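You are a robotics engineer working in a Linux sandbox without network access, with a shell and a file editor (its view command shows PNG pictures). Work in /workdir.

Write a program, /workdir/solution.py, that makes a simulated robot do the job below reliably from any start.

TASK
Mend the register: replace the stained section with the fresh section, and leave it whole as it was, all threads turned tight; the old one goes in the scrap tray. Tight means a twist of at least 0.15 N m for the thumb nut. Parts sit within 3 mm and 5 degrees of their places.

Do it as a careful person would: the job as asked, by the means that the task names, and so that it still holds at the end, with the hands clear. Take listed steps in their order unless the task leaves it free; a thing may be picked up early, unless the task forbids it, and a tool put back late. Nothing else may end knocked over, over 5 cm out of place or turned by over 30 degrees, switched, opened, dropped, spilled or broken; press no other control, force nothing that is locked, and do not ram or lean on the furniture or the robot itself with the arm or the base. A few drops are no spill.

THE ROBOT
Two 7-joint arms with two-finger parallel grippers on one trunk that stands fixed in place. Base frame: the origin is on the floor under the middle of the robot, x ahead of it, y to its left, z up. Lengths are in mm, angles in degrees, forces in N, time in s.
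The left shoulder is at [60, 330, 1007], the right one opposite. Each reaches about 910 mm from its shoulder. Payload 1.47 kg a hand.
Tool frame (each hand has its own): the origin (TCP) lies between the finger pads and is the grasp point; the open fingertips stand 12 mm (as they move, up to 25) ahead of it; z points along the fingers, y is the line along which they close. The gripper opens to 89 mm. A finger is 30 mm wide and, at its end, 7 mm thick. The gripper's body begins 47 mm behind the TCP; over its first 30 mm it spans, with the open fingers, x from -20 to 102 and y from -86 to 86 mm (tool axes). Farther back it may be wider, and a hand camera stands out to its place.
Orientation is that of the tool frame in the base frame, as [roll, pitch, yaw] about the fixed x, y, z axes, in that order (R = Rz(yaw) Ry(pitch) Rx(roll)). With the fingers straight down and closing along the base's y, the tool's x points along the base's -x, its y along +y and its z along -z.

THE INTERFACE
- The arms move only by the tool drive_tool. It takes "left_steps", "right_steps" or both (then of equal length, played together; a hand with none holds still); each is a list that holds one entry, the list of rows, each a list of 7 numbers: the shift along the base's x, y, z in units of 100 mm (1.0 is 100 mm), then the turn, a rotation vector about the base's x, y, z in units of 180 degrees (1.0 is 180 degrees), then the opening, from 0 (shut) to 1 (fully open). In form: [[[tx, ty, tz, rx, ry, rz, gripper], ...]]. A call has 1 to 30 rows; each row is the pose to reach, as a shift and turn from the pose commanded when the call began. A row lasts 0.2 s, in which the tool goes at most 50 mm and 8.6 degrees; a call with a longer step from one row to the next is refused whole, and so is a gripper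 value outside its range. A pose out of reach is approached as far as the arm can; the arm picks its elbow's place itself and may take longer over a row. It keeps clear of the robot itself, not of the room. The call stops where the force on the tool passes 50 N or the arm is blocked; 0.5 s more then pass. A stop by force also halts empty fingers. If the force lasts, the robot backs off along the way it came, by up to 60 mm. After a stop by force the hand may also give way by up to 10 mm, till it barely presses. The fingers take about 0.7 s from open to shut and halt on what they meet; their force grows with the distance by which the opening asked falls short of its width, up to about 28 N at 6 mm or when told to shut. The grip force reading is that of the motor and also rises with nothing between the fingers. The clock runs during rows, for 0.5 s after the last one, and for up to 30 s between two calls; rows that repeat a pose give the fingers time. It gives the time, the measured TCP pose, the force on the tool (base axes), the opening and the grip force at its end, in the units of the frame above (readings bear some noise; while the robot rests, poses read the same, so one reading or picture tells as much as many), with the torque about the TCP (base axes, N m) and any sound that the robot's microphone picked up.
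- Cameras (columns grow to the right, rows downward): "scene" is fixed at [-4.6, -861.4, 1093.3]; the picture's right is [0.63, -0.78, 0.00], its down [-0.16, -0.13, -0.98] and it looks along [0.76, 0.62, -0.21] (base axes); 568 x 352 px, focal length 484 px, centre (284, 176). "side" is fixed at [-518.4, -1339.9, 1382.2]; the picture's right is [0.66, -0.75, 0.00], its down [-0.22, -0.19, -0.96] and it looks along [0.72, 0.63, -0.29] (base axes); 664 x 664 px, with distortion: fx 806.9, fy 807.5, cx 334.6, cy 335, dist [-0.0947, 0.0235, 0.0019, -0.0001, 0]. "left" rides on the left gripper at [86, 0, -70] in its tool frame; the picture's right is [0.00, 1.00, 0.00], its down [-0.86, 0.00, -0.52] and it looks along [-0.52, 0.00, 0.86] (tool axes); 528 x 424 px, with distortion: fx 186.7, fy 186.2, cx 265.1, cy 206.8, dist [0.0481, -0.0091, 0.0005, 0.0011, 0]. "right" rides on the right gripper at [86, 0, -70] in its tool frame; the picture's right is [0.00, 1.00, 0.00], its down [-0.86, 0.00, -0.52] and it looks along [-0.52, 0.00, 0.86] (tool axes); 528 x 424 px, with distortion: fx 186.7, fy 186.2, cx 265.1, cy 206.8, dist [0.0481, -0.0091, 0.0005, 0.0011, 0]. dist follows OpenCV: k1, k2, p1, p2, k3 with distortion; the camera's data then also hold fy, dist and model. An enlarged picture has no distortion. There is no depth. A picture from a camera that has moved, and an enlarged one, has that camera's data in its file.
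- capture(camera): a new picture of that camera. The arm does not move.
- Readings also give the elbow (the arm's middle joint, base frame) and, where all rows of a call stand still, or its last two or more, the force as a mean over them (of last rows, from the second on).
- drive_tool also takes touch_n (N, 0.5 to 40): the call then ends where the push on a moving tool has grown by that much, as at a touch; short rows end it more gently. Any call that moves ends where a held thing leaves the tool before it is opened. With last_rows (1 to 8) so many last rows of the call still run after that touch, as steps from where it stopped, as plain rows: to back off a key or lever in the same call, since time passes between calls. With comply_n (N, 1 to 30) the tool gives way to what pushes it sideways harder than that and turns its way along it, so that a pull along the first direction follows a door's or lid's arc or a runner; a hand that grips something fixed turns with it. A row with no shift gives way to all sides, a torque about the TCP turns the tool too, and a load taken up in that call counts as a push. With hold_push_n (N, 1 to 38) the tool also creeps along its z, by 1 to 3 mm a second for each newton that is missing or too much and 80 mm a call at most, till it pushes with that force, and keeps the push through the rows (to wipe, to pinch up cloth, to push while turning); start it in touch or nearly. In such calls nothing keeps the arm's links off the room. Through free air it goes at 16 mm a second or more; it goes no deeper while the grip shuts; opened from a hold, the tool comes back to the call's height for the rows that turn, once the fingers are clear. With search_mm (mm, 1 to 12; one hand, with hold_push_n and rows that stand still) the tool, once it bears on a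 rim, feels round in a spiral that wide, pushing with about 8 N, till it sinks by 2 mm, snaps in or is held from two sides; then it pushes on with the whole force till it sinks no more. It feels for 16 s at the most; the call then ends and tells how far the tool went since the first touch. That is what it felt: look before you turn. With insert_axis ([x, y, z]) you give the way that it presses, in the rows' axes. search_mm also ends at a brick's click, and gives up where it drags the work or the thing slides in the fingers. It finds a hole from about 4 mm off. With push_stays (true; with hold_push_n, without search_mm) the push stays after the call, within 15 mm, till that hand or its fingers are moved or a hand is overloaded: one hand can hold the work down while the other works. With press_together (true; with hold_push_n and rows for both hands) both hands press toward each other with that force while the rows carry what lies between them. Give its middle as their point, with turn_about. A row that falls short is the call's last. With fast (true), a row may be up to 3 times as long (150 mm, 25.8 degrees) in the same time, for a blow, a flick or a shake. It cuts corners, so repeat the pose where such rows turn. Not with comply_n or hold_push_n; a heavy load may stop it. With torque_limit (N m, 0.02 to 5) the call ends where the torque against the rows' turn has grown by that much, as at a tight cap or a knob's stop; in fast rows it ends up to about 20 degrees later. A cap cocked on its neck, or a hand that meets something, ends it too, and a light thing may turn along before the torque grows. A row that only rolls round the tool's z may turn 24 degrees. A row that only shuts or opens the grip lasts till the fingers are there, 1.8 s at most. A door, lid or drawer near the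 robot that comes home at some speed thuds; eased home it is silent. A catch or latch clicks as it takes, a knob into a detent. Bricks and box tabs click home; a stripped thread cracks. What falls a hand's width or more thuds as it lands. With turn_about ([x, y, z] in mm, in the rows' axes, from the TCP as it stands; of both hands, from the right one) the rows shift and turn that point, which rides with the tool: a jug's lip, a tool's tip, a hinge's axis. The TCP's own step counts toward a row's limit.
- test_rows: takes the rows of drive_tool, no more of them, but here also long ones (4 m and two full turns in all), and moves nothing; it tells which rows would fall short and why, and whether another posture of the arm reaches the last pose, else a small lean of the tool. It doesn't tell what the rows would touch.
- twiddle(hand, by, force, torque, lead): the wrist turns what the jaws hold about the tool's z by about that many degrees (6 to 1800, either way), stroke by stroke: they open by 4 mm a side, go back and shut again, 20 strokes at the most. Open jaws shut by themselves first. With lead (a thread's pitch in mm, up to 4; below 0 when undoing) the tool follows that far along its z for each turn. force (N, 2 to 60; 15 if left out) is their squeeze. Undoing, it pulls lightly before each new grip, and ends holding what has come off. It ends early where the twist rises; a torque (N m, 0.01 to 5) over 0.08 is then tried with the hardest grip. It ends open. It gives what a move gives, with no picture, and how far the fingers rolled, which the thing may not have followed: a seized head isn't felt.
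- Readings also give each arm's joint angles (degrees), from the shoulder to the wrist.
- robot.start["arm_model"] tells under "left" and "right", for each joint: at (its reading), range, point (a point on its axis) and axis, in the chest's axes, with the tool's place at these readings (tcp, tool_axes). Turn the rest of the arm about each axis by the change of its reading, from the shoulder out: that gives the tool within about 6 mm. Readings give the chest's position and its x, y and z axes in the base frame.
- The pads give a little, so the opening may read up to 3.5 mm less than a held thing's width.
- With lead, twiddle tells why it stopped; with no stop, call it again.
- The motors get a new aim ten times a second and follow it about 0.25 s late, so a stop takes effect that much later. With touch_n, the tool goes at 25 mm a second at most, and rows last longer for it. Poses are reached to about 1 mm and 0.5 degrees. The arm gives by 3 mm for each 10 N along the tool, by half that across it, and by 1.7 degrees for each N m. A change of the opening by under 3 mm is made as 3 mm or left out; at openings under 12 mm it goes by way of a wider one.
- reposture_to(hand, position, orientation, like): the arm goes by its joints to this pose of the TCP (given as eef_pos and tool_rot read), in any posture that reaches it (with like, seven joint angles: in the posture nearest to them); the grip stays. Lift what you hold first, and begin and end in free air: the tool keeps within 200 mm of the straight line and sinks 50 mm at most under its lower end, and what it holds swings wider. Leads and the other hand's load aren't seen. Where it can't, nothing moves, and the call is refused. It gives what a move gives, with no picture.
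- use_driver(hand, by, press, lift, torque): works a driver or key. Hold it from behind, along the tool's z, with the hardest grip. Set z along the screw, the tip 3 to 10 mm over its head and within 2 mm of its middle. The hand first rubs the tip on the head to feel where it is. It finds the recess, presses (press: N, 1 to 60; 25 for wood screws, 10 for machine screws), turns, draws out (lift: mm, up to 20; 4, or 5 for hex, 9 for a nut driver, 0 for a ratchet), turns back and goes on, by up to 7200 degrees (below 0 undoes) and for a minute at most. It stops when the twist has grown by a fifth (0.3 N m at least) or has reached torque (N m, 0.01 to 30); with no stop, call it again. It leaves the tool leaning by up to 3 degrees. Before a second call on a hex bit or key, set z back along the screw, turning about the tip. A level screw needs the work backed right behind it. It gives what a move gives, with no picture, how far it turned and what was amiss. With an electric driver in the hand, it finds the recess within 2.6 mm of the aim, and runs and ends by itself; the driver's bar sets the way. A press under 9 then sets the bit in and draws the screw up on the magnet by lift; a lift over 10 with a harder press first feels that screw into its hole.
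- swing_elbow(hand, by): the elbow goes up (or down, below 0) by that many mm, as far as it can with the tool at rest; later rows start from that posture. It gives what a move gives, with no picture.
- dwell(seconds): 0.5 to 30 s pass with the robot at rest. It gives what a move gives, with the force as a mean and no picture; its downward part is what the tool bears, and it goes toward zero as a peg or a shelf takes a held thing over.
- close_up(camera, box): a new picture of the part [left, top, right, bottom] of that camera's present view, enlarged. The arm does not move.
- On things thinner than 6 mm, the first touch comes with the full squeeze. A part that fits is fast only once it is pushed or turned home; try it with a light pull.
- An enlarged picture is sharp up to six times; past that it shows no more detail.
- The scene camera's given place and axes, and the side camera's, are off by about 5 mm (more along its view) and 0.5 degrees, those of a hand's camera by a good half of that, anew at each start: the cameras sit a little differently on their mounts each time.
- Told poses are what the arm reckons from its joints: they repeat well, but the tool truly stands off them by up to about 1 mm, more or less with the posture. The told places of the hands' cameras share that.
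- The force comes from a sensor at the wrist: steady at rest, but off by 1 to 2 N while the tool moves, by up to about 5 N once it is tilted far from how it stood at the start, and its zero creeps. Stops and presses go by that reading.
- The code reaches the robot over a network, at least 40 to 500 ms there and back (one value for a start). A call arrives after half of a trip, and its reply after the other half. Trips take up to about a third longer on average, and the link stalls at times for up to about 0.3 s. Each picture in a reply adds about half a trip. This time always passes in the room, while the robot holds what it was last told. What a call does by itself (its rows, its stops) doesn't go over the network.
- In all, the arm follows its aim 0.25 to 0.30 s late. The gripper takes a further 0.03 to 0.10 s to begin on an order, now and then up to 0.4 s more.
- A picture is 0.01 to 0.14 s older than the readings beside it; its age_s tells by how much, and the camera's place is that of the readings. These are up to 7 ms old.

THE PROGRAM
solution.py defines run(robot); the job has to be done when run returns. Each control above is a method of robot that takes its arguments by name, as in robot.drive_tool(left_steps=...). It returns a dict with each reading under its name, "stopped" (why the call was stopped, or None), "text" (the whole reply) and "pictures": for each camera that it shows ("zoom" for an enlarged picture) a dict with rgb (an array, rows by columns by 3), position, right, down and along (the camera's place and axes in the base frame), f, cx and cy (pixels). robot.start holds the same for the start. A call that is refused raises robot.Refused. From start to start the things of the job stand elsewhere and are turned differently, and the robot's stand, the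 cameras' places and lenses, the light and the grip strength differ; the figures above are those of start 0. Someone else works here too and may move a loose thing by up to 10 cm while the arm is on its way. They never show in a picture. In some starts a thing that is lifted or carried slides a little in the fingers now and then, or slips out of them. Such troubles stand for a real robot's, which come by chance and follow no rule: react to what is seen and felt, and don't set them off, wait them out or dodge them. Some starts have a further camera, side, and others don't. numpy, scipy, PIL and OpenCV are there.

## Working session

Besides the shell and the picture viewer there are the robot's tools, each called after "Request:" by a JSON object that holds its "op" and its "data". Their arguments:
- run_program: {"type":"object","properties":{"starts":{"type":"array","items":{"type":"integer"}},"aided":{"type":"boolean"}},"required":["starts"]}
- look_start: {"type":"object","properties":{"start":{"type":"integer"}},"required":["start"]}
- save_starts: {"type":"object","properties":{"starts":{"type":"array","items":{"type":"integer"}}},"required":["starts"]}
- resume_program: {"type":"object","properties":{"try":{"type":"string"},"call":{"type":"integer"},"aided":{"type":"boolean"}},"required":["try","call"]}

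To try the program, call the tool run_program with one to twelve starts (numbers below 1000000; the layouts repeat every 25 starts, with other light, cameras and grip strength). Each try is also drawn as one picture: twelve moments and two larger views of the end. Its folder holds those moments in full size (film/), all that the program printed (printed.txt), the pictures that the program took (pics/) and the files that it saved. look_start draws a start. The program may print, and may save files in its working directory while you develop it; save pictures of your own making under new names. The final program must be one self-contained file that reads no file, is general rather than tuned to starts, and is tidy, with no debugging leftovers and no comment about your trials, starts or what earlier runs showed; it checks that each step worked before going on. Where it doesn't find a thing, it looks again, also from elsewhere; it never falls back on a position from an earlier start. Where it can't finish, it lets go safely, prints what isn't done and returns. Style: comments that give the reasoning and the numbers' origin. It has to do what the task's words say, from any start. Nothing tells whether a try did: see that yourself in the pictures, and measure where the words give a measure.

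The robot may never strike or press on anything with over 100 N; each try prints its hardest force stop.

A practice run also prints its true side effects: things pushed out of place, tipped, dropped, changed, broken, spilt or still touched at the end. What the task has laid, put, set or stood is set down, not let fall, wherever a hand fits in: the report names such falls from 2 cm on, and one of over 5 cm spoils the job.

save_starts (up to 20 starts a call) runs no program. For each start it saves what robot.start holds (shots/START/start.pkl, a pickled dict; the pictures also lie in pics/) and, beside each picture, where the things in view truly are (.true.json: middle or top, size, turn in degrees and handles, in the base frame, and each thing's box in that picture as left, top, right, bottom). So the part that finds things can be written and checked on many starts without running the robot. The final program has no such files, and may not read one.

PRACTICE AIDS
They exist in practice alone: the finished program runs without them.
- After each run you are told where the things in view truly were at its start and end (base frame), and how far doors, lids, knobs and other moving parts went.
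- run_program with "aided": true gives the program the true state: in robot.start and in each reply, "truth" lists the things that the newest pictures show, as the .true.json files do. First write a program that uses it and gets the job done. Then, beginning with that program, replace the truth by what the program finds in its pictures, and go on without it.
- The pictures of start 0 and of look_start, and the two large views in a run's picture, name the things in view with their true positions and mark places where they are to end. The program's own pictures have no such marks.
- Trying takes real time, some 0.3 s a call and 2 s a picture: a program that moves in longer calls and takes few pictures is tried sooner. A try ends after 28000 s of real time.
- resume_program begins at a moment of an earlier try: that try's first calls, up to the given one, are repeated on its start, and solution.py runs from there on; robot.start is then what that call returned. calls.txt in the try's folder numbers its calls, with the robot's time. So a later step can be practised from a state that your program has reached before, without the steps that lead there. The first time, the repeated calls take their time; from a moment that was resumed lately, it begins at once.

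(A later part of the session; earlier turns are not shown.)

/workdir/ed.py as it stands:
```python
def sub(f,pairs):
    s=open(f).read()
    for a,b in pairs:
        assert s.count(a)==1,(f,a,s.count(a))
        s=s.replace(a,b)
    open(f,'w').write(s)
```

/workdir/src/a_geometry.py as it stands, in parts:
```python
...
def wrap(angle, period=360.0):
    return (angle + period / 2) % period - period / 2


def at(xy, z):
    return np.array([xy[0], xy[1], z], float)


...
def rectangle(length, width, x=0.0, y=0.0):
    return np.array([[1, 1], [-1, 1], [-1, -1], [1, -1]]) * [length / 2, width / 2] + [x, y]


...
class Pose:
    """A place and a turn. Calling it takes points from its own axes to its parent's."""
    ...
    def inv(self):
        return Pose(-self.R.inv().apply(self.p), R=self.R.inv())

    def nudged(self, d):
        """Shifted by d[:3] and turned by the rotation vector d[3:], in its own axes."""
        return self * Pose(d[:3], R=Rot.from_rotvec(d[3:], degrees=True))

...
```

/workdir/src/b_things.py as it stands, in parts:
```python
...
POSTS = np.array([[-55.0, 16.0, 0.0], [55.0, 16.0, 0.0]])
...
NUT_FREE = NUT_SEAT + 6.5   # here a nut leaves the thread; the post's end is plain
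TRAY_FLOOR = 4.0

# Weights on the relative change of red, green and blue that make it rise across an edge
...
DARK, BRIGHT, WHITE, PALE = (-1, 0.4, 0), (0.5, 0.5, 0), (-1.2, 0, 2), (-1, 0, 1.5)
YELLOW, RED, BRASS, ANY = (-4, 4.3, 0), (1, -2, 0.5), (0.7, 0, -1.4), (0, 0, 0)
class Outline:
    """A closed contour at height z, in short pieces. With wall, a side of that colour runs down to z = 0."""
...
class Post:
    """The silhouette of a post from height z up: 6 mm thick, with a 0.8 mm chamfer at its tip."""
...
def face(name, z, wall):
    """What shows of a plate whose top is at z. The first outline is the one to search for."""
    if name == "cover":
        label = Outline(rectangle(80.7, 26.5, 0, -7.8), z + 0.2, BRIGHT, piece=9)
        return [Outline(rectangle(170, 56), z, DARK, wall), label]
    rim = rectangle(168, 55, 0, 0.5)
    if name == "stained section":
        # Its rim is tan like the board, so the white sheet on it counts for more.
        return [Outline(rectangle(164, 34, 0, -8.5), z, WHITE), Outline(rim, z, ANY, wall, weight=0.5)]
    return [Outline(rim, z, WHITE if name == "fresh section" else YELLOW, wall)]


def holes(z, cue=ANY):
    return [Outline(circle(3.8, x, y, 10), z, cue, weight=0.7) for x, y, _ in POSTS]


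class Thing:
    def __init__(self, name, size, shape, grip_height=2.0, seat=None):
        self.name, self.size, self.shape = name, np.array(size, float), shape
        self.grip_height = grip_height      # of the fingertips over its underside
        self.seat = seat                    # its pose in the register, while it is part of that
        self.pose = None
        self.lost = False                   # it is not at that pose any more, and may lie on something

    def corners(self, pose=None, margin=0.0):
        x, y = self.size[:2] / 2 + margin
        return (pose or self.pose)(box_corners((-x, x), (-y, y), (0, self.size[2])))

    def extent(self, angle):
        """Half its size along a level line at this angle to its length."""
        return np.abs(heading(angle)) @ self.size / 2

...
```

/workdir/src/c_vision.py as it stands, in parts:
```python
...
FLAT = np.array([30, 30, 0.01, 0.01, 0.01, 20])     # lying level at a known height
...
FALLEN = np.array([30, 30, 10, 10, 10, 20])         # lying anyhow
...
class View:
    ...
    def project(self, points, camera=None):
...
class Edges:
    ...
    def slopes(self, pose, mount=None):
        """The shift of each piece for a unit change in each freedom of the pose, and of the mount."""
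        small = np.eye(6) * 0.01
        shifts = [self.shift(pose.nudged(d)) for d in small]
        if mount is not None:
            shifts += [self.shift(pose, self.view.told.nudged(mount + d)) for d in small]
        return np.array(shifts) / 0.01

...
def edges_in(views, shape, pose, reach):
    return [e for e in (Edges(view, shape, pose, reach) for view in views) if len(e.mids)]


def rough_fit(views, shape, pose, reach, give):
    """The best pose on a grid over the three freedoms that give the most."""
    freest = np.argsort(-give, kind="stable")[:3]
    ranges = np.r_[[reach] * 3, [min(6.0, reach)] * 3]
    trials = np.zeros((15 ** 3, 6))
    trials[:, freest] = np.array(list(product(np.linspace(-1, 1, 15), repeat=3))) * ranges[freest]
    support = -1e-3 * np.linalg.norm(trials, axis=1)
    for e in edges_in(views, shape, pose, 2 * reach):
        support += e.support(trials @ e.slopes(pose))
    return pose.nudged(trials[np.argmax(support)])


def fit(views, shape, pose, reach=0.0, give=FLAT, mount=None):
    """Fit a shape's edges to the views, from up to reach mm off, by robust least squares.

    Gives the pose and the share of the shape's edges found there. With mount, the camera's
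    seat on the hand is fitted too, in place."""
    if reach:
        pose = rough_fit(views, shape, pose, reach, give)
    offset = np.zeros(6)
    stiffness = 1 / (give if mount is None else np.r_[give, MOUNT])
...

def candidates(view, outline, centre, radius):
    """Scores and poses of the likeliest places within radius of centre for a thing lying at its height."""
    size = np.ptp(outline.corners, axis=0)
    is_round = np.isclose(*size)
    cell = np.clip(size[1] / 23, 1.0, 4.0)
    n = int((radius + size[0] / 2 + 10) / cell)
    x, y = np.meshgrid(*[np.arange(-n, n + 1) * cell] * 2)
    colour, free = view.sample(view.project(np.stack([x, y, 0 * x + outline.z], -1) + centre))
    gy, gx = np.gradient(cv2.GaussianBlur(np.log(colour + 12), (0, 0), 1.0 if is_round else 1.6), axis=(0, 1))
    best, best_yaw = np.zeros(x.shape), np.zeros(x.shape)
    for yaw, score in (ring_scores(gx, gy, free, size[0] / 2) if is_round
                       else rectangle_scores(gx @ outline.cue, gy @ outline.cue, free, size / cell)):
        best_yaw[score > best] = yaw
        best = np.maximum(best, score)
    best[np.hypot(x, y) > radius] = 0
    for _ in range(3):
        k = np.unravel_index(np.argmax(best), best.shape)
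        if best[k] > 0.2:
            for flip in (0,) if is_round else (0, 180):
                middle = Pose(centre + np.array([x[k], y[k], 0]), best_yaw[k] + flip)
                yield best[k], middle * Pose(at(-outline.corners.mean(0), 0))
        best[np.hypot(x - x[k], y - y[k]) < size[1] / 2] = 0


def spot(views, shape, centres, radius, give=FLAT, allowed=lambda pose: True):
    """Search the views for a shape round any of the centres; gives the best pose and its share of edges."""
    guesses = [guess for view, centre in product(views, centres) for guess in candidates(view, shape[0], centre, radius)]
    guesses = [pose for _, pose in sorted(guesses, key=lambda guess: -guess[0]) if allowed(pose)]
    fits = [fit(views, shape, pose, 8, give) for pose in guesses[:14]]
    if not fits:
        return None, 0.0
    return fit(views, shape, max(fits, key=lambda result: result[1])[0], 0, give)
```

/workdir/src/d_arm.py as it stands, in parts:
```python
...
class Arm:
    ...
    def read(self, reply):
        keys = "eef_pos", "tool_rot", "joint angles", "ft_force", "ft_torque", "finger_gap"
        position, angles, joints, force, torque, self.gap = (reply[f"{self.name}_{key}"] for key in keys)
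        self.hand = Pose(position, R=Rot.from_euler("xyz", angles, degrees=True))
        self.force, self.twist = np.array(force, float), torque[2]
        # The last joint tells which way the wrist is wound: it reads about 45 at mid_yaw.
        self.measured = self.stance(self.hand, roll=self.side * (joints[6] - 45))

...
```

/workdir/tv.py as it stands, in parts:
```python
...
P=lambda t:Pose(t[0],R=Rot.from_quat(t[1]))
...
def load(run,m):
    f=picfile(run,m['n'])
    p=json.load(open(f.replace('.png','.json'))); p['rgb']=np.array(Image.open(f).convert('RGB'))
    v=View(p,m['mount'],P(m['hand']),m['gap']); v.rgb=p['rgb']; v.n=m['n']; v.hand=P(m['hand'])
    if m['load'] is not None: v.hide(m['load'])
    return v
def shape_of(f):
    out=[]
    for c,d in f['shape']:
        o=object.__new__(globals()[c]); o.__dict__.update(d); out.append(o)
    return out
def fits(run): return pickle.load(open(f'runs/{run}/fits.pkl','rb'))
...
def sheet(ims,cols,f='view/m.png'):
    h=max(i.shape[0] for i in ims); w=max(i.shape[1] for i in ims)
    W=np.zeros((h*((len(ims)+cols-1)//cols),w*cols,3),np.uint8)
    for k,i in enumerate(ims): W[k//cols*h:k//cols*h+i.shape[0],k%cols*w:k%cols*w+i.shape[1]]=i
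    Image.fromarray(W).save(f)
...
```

View /workdir/view/m.png

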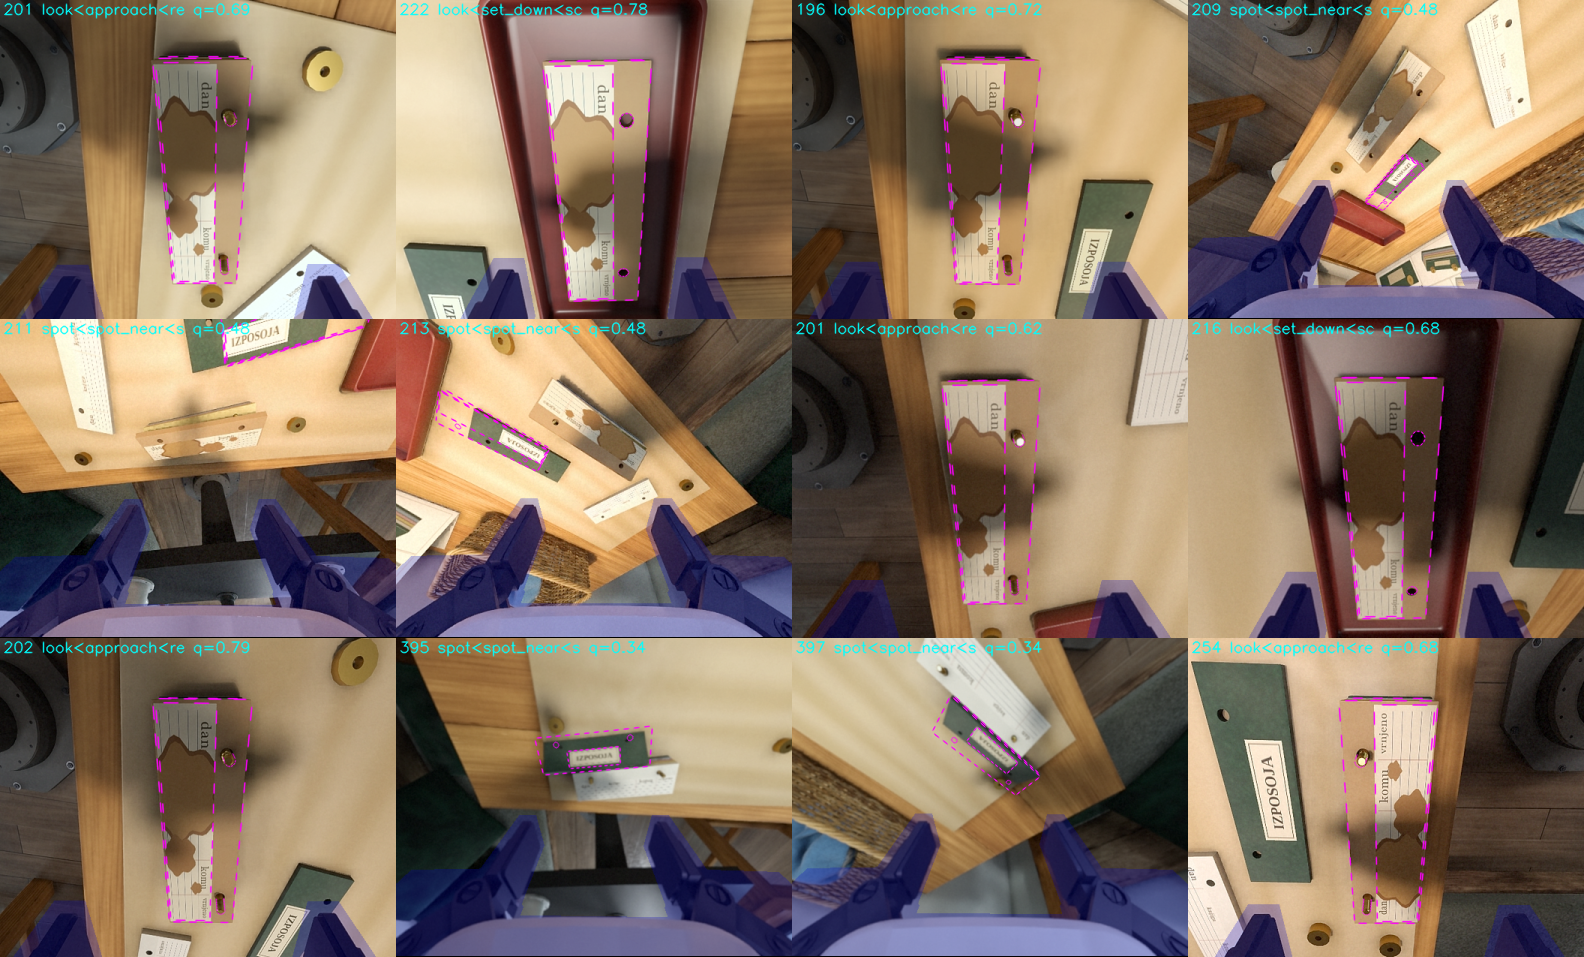

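```bash
cd /workdir && cat > /tmp/r.py <<'E'
import sys; sys.path.insert(0,'/workdir')
from tv import *
ims=[]
for run,n in ('011_start0',222),('011_start21',272):
    f=[f for f in fits(run) if f['views'][0]['n']==n][0]; v=load(run,f['views'][0]); p=P(f['out'])
    X,Y=np.meshgrid(np.arange(-90,90,1/6),np.arange(30,-30,-1/6))
    im=cv2.remap(v.rgb,v.project(p(np.stack([X,Y,0*X+9],-1))).astype(np.float32),None,cv2.INTER_CUBIC)
    im[::60,::4]=(0,0,255); im[::4,::60]=(0,0,255); ims.append(im)
sheet(ims,1)
E
python3 /tmp/r.py; for r in 9 5 16 21; do grep -B2 "slipped out" runs/011_start$r/log.txt | grep -v TRUTH | sed 's/  */ /g' | cut -c1-90; done; grep "TRUTH stained" runs/011_start9/log.txt | tail -1; grep "TRUTH register front" runs/011_start16/log.txt | tail -1;  grep "TRUTH register back" runs/011_start16/log.txt | tail -1
```

```text
[74 94] fit check_grip<set_down<park<fetch [74] (705.3 144.3 744.3 y-21.0 t0.1) -> (705.3 
[75 94] l settle<set_down<park 1 [702.4, 147.4, 779.1] [179.5, -10.1, -20.6] F [0.0, 0.6, 
[75 94] MISHAP the fresh section slipped out of the fingers
--
[203 339] r fingers<pick<scrap_stained 1 [601.2, 0.0, 800.6] [179.9, -0.2, 92.0] F [0.3, 0
[204 342] r lift<pick<scrap_stained 8 {'touch_n': 10} [600.6, -0.1, 839.3] [179.8, -0.2, 9
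[204 342] MISHAP the stained section slipped out of the fingers
[265 420] l carry<set_down<park 2 [629.0, -19.4, 847.1] [-179.5, -0.3, 66.3] F [0.7, -0.1,
[266 422] l carry<set_down<park 8 [696.2, 110.0, 846.7] [-179.5, -0.2, 132.4] F [-0.1, -1.
[266 422] MISHAP the cover slipped out of the fingers
[235 374] r carry<sight_posts<put_plate_on 1 [558.2, -226.6, 800.0] [-179.8, 0.1, 60.1] F 
[236 376] r carry<sight_posts<put_plate_on 1 [558.5, -226.9, 799.6] [-179.8, 0.1, 54.6] F 
[236 376] MISHAP the fresh section slipped out of the fingers
--
[261 406] r carry<sight_posts<put_plate_on 1 [574.2, -200.1, 792.2] [179.5, -0.4, 52.2] F 
[262 407] r carry<sight_posts<put_plate_on 4 [573.7, -200.9, 853.5] [179.5, -0.4, 52.1] F 
[262 407] MISHAP the fresh section slipped out of the fingers
--
[387 535] r carry<sight_posts<put_plate_on 4 [698.9, -107.9, 852.8] [180.0, -0.3, -112.7] 
[388 537] r carry<sight_posts<put_plate_on 6 [656.6, 49.4, 853.8] [179.9, -0.4, -87.0] F [
[388 537] MISHAP the cover slipped out of the fingers
[238 385] fit check_grip<set_down<shift_to<take_cover_off [238] (679.6 96.3 828.7 y-88.0 t
[239 386] l settle<set_down<shift_to 1 [679.1, 95.1, 852.5] [-179.3, -0.5, 91.6] F [-0.2, 
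[239 386] MISHAP the cover slipped out of the fingers
[209 350]       TRUTH stained section (599.0, 0.0, 796.0) -90.0 31
[393 546]       TRUTH register front board (653.0, 49.0, 777.0) -88.0 42
[393 546]       TRUTH register back board (604.0, 0.0, 786.0) -88.0 0
```

View /workdir/view/m.png

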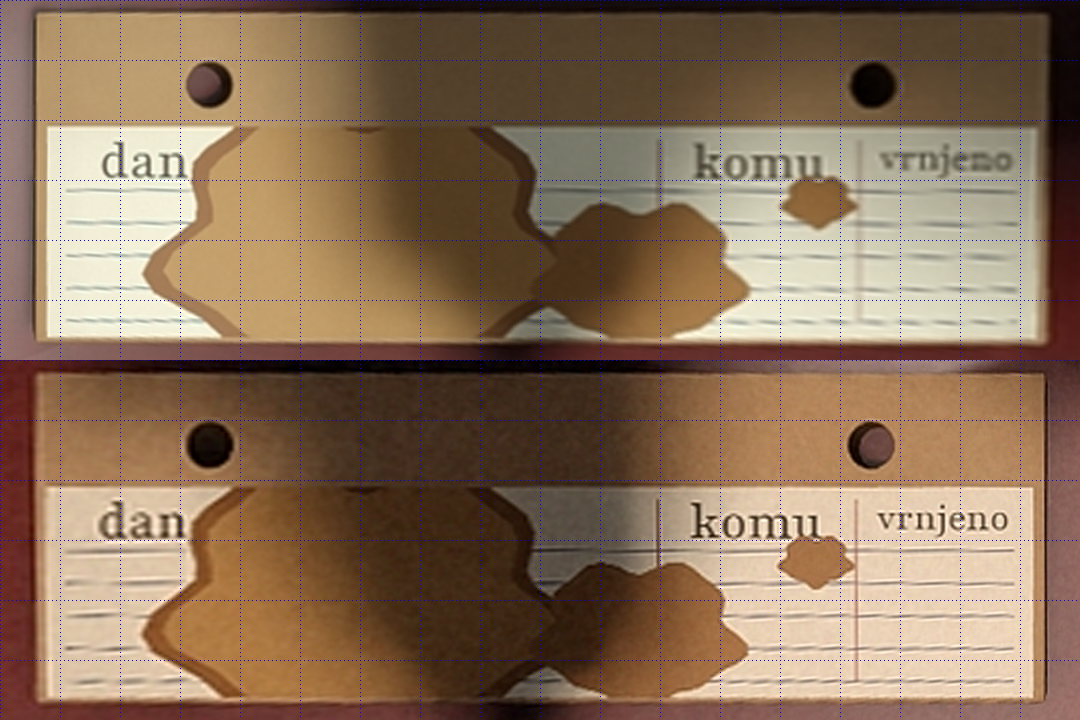

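```bash
cd /workdir && cp -r src old/src_014 && python3 - <<'E'
from ed import sub
sub('src/b_things.py',[
('''TRAY_FLOOR = 4.0
''','''TRAY_FLOOR, BOARD_THICKNESS = 4.0, 9.0
# The white that the stain leaves of its section's top sheet, on either side of it.
UNSTAINED = ([(-51, 8.8), (-82, 8.8), (-82, -26), (-53, -26), (-66, -15.5), (-57.5, -6.5), (-58, 2.5)],
             [(82, 8.8), (-7, 8.8), (-1.5, 2.5), (-1.5, -7), (2.5, -9.5), (10, -4), (24, -4), (30.5, -9),
              (34.5, -18.5), (22, -26), (82, -26)])
'''),
('''        # Its rim is tan like the board, so the white sheet on it counts for more.
        return [Outline(rectangle(164, 34, 0, -8.5), z, WHITE), Outline(rim, z, ANY, wall, weight=0.5)]
''','''        # Its rim is tan like the board, so it is searched for by its sheet and known by its stain.
        patches = [Outline(np.array(patch), z, WHITE, piece=10) for patch in UNSTAINED]
        return [Outline(rectangle(164, 35, 0, -8.6), z, WHITE, piece=164, weight=0), *patches,
                Outline(rim, z, ANY, wall, weight=0.5)]
'''),
('''        self.lost = False                   # it is not at that pose any more, and may lie on something
''','''        self.lost = False                   # it is not at that pose any more, and may lie on something
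        self.blocks = [(0, 0, *size)]       # x, y, length, width and top of what is solid in it

    def depth(self, points):
        """How deep the deepest of the points lies in or under the thing; below 0 if all are clear of it."""
        local, blocks = self.pose.inv()(points).reshape(-1, 1, 3), np.array(self.blocks)
        within = blocks[:, 2:4] / 2 - np.abs(local[..., :2] - blocks[:, :2])
        return np.minimum(within.min(-1), blocks[:, 4] - local[..., 2]).max()
'''),
])
s=open('src/c_vision.py').read()
a=s.index('def rough_fit'); b=s.index('def fit(')
s=s[:a]+'''def rough_fit(views, shape, pose, reach, give):
    """The best of many trial poses within reach, drawn in rounds ever closer to the best so far."""
    edges = [(e, e.slopes(pose)) for e in edges_in(views, shape, pose, 2 * reach)]
    ranges = (give >= 1) * reach * np.array([1, 1, 1, 1.5, 1, 0.6])     # turns that move a plate's rim about as far
    best = np.zeros((20, 6))
    for scatter in np.random.default_rng(0).uniform(-1, 1, (3, 100, 20, 6)):
        trials = (best + scatter * ranges).reshape(-1, 6)
        support = sum(e.support(trials @ slopes) for e, slopes in edges) - 1e-3 * np.linalg.norm(trials, axis=1)
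        best, ranges = trials[np.argsort(-support)[:20]], 0.4 * ranges
    return pose.nudged(best[0])


'''+s[b:]
a=s.index('def spot(')
s=s[:a]+'''def spot(views, shape, centres, radius, give=FLAT, allowed=lambda pose: True):
    """Search the views for a shape round any of the centres; gives the best pose and its share of edges."""
    guesses = [guess for view in views for centre in centres for guess in candidates(view, shape[0], centre, radius)]
    guesses = [pose for _, pose in sorted(guesses, key=lambda guess: -guess[0]) if allowed(pose)]
    guesses = guesses[:10 + 4 * len(centres)]
    if give is FALLEN:      # a tilted plate still shows as a level one of the wrong width
        guesses = [rough_fit(views, shape, pose.nudged([0, 0, 0, roll, 0, 0]), 14, give)
                   for pose in guesses for roll in (0, -35, 35)]
    fits = [fit(views, shape, pose, 8, give) for pose in guesses]
    fits = [(pose, share) for pose, share in fits if allowed(pose)]
    if not fits:
        return None, 0.0
    return fit(views, shape, max(fits, key=lambda result: result[1])[0], 0, give)

'''
open('src/c_vision.py','w').write(s)
E
cat > /tmp/e1.py <<'E'
import sys; sys.path.insert(0,'/workdir')
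from tv import *
ST=face('stained section',9,ANY)+holes(9); CV=face('cover',8,DARK)+holes(8)
def isst(f): return f['shape'][0][0]=='Outline' and abs(np.ptp(f['shape'][0][1]['corners'][:,0])-164)<.1
for run,sh in ('011_start9',ST),('011_start16',CV):
    F=[f for f in fits(run) if f['who'].startswith('spot<spot_near<search') and len(f['centres'])>1 and f['views'][0]['n']>(200 if sh is ST else 390)][:5]
    for f in F:
        V=[load(run,m) for m in f['views']]; t=time.time(); c=f['centres'][0]
        p,q=spot(V,sh,[c+[0,0,h] for h in (0,20,40,60)],200,FALLEN); print(run,f['views'][0]['n'],c[:2],p,round(q,2),round(time.time()-t,1))
for r in 0,9,2,5,16,21:
    run=f'011_start{r}'; bad=[];n=0;st=[]
    for f in fits(run):
        if 'reach' not in f or not f['reach']: continue
        V=[load(run,m) for m in f['views']]
        if isst(f):
            z=f['shape'][0][1]['z']; sh=ST if z<10 else face('stained section',z,DARK)+[Post(x,z) for x in POSTS]
            st.append(f"{f['views'][0]['n']}:{f['q']:.2f}>{fit(V,sh,P(f['pose']),f['reach'],f['give'])[1]:.2f}"); continue
        if f['q']<.62: continue
        p,q=fit(V,shape_of(f),P(f['pose']),f['reach'],f['give']); n+=1
        if q<f['q']-.08 or np.linalg.norm(p.p-f['out'][0])>1: bad.append(f"{f['views'][0]['n']} {f['who'][:6]} {f['q']:.2f}>{q:.2f} d{np.linalg.norm(p.p-f['out'][0]):.1f}")
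    print(run,n,bad[:8],st[:12])
E
nproc; python3 /tmp/e1.py
```

```text
2
011_start9 209 [600.67   0.31] (710.0 -86.2 739.6 y-89.0 t1.0) 0.64 12.1
011_start9 216 [ 685.99 -194.32] (524.6 -236.7 746.5 y85.8 t63.9) 0.59 12.2
011_start9 223 [714.36 124.42] (599.6 -0.7 791.2 y-90.2 t30.7) 0.91 11.0
011_start9 230 [700.17 -34.95] (600.8 -0.1 791.8 y-89.9 t30.6) 0.95 12.0
011_start9 237 [600.67   0.31] (709.9 -86.2 740.2 y-89.0 t0.9) 0.62 12.5
011_start16 393 [656.14  48.61] (650.4 49.9 774.0 y-87.8 t42.0) 0.9 9.4
011_start16 400 [ 674.5  -332.78] (691.6 -452.0 765.2 y-6.0 t65.8) 0.52 8.8
011_start16 406 [700.62 -13.85] (650.1 49.2 774.8 y-87.0 t42.1) 0.93 7.8
011_start16 412 [ 687.56 -173.31] (649.5 48.4 776.0 y-87.2 t42.2) 0.89 8.3
011_start16 419 [656.14  48.61] (650.6 49.8 774.8 y-87.7 t42.1) 0.91 8.1
011_start0 122 ['475 check_ 0.66>0.40 d5.0'] ['197:0.25>0.23', '201:0.69>0.89', '210:0.86>0.96', '217:0.87>0.98', '222:0.78>0.99', '225:0.38>0.34', '262:0.00>0.00', '294:0.82>0.98', '333:0.62>0.74', '365:0.00>0.00', '407:0.62>0.71', '411:0.26>0.26']
011_start9 45 ['20 glance 0.76>0.78 d2.1', '85 glance 0.64>0.83 d3.0'] ['192:0.83>0.94', '196:0.72>0.89']
011_start2 114 ['51 glance 0.86>0.77 d3.6', '57 calibr 0.69>0.62 d4.7', '61 calibr 0.64>0.65 d5.0', '200 glance 0.80>0.80 d5.3', '223 glance 0.90>0.81 d0.4'] ['197:0.00>0.00', '201:0.62>0.86', '207:0.84>0.96', '211:0.84>0.96', '216:0.68>0.89', '220:0.58>0.47', '224:0.57>0.47', '241:0.86>0.96', '249:0.84>0.99', '253:0.56>0.67', '286:0.81>0.99', '322:0.82>1.00']
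011_start5 69 ['22 calibr 0.65>0.70 d2.5'] ['185:0.75>0.92', '189:0.69>0.86', '195:0.82>0.97', '199:0.84>0.97', '204:0.76>0.99', '208:0.18>0.22', '239:0.35>0.55', '276:0.00>0.00', '284:0.00>0.00', '288:0.00>0.00', '297:0.74>0.73', '307:0.74>0.69']
011_start16 80 ['82 calibr 0.70>0.70 d3.7', '88 calibr 0.64>0.65 d3.4'] ['198:0.34>0.38', '202:0.79>0.95', '210:0.81>0.89', '216:0.88>0.98', '221:0.78>0.99', '224:0.71>0.71', '246:0.38>0.44', '272:0.31>0.36', '300:0.00>0.00', '339:0.00>0.00', '377:0.00>0.00']
011_start21 79 ['76 glance 0.86>0.73 d0.3', '97 glance 0.62>0.64 d2.6', '130 look<a 0.87>0.69 d2.2', '229 glance 0.67>0.58 d1.9', '454 glance 0.70>0.61 d0.2'] ['250:0.88>0.95', '254:0.68>0.87', '263:0.86>0.98', '267:0.88>0.98', '272:0.85>0.99', '276:0.00>0.00', '310:0.82>0.88', '341:0.32>0.49', '350:0.35>0.57', '354:0.22>0.25', '398:0.85>0.93', '405:0.38>0.37']
```

```bash
cd /workdir && cat > /tmp/e2.py <<'E'
import sys; sys.path.insert(0,'/workdir')
from tv import *
import tv
src=open('src/c_vision.py').read(); a=src.index('def candidates'); b=src.index('def spot(')
exec(src[a:b].replace('range(3)','range(10)').replace('> 0.2','> 0.05'))
ST=face('stained section',9,ANY)+holes(9)
def test(run,n,true,hs,R=200):
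    m=[m for f in fits(run) for m in f['views'] if m['n']==n][0]; v=load(run,m)
    for name,o in ('sheet',ST[0]),('patch',Outline(rectangle(52,35,56,-8.6),9,WHITE)),('strip',Outline(rectangle(168,19,0,18.5),9,-np.array(WHITE))),('stain',Outline(rectangle(58,35,-30,-8.6),9,-np.array(WHITE))):
        out=[]
        for h in hs:
            c=list(candidates(v,o,at(true.p,true.p[2]+h),R))
            ok=[(k//2,round(float(s),2)) for k,(s,p) in enumerate(c) if np.linalg.norm((p.p-true.p)[:2])<18 and abs(wrap(p.yaw-true.yaw))<9]
            out.append(ok[0] if ok else None)
        print(run[4:],n,name,out,end=' | ')
    print()
T=Pose([600.8,0,791.8],-90)
for n in 209,211,213: test('011_start9',n,T,(-12,8))
for run,n in ('011_start0',294),('011_start2',286),('011_start2',322),('011_start21',398),('011_start21',310):
    f=[f for f in fits(run) if f['views'][0]['n']==n and abs(np.ptp(f['shape'][0][1]['corners'][:,0])-164)<.1][0]; test(run,n,P(f['out']),(0,))
E
python3 /tmp/e2.py
```

```text
start9 209 sheet [None, None] | start9 209 patch [(0, 0.65), (0, 0.56)] | start9 209 strip [None, (5, 0.58)] | start9 209 stain [(3, 0.48), None] | 
start9 211 sheet [None, (9, 0.42)] | start9 211 patch [(1, 0.49), (1, 0.48)] | start9 211 strip [None, None] | start9 211 stain [None, None] | 
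start9 213 sheet [(0, 0.48), None] | start9 213 patch [(0, 0.7), (0, 0.65)] | start9 213 strip [(2, 0.49), (0, 0.57)] | start9 213 stain [(0, 0.59), None] | 
start0 294 sheet [(3, 0.44)] | start0 294 patch [(0, 0.78)] | start0 294 strip [None] | start0 294 stain [None] | 
start2 286 sheet [None] | start2 286 patch [None] | start2 286 strip [None] | start2 286 stain [(9, 0.45)] | 
start2 322 sheet [None] | start2 322 patch [None] | start2 322 strip [None] | start2 322 stain [None] | 
start21 398 sheet [(0, 0.6)] | start21 398 patch [(0, 0.77)] | start21 398 strip [None] | start21 398 stain [None] | 
start21 310 sheet [(0, 0.57)] | start21 310 patch [(0, 0.76)] | start21 310 strip [None] | start21 310 stain [None] | 
```

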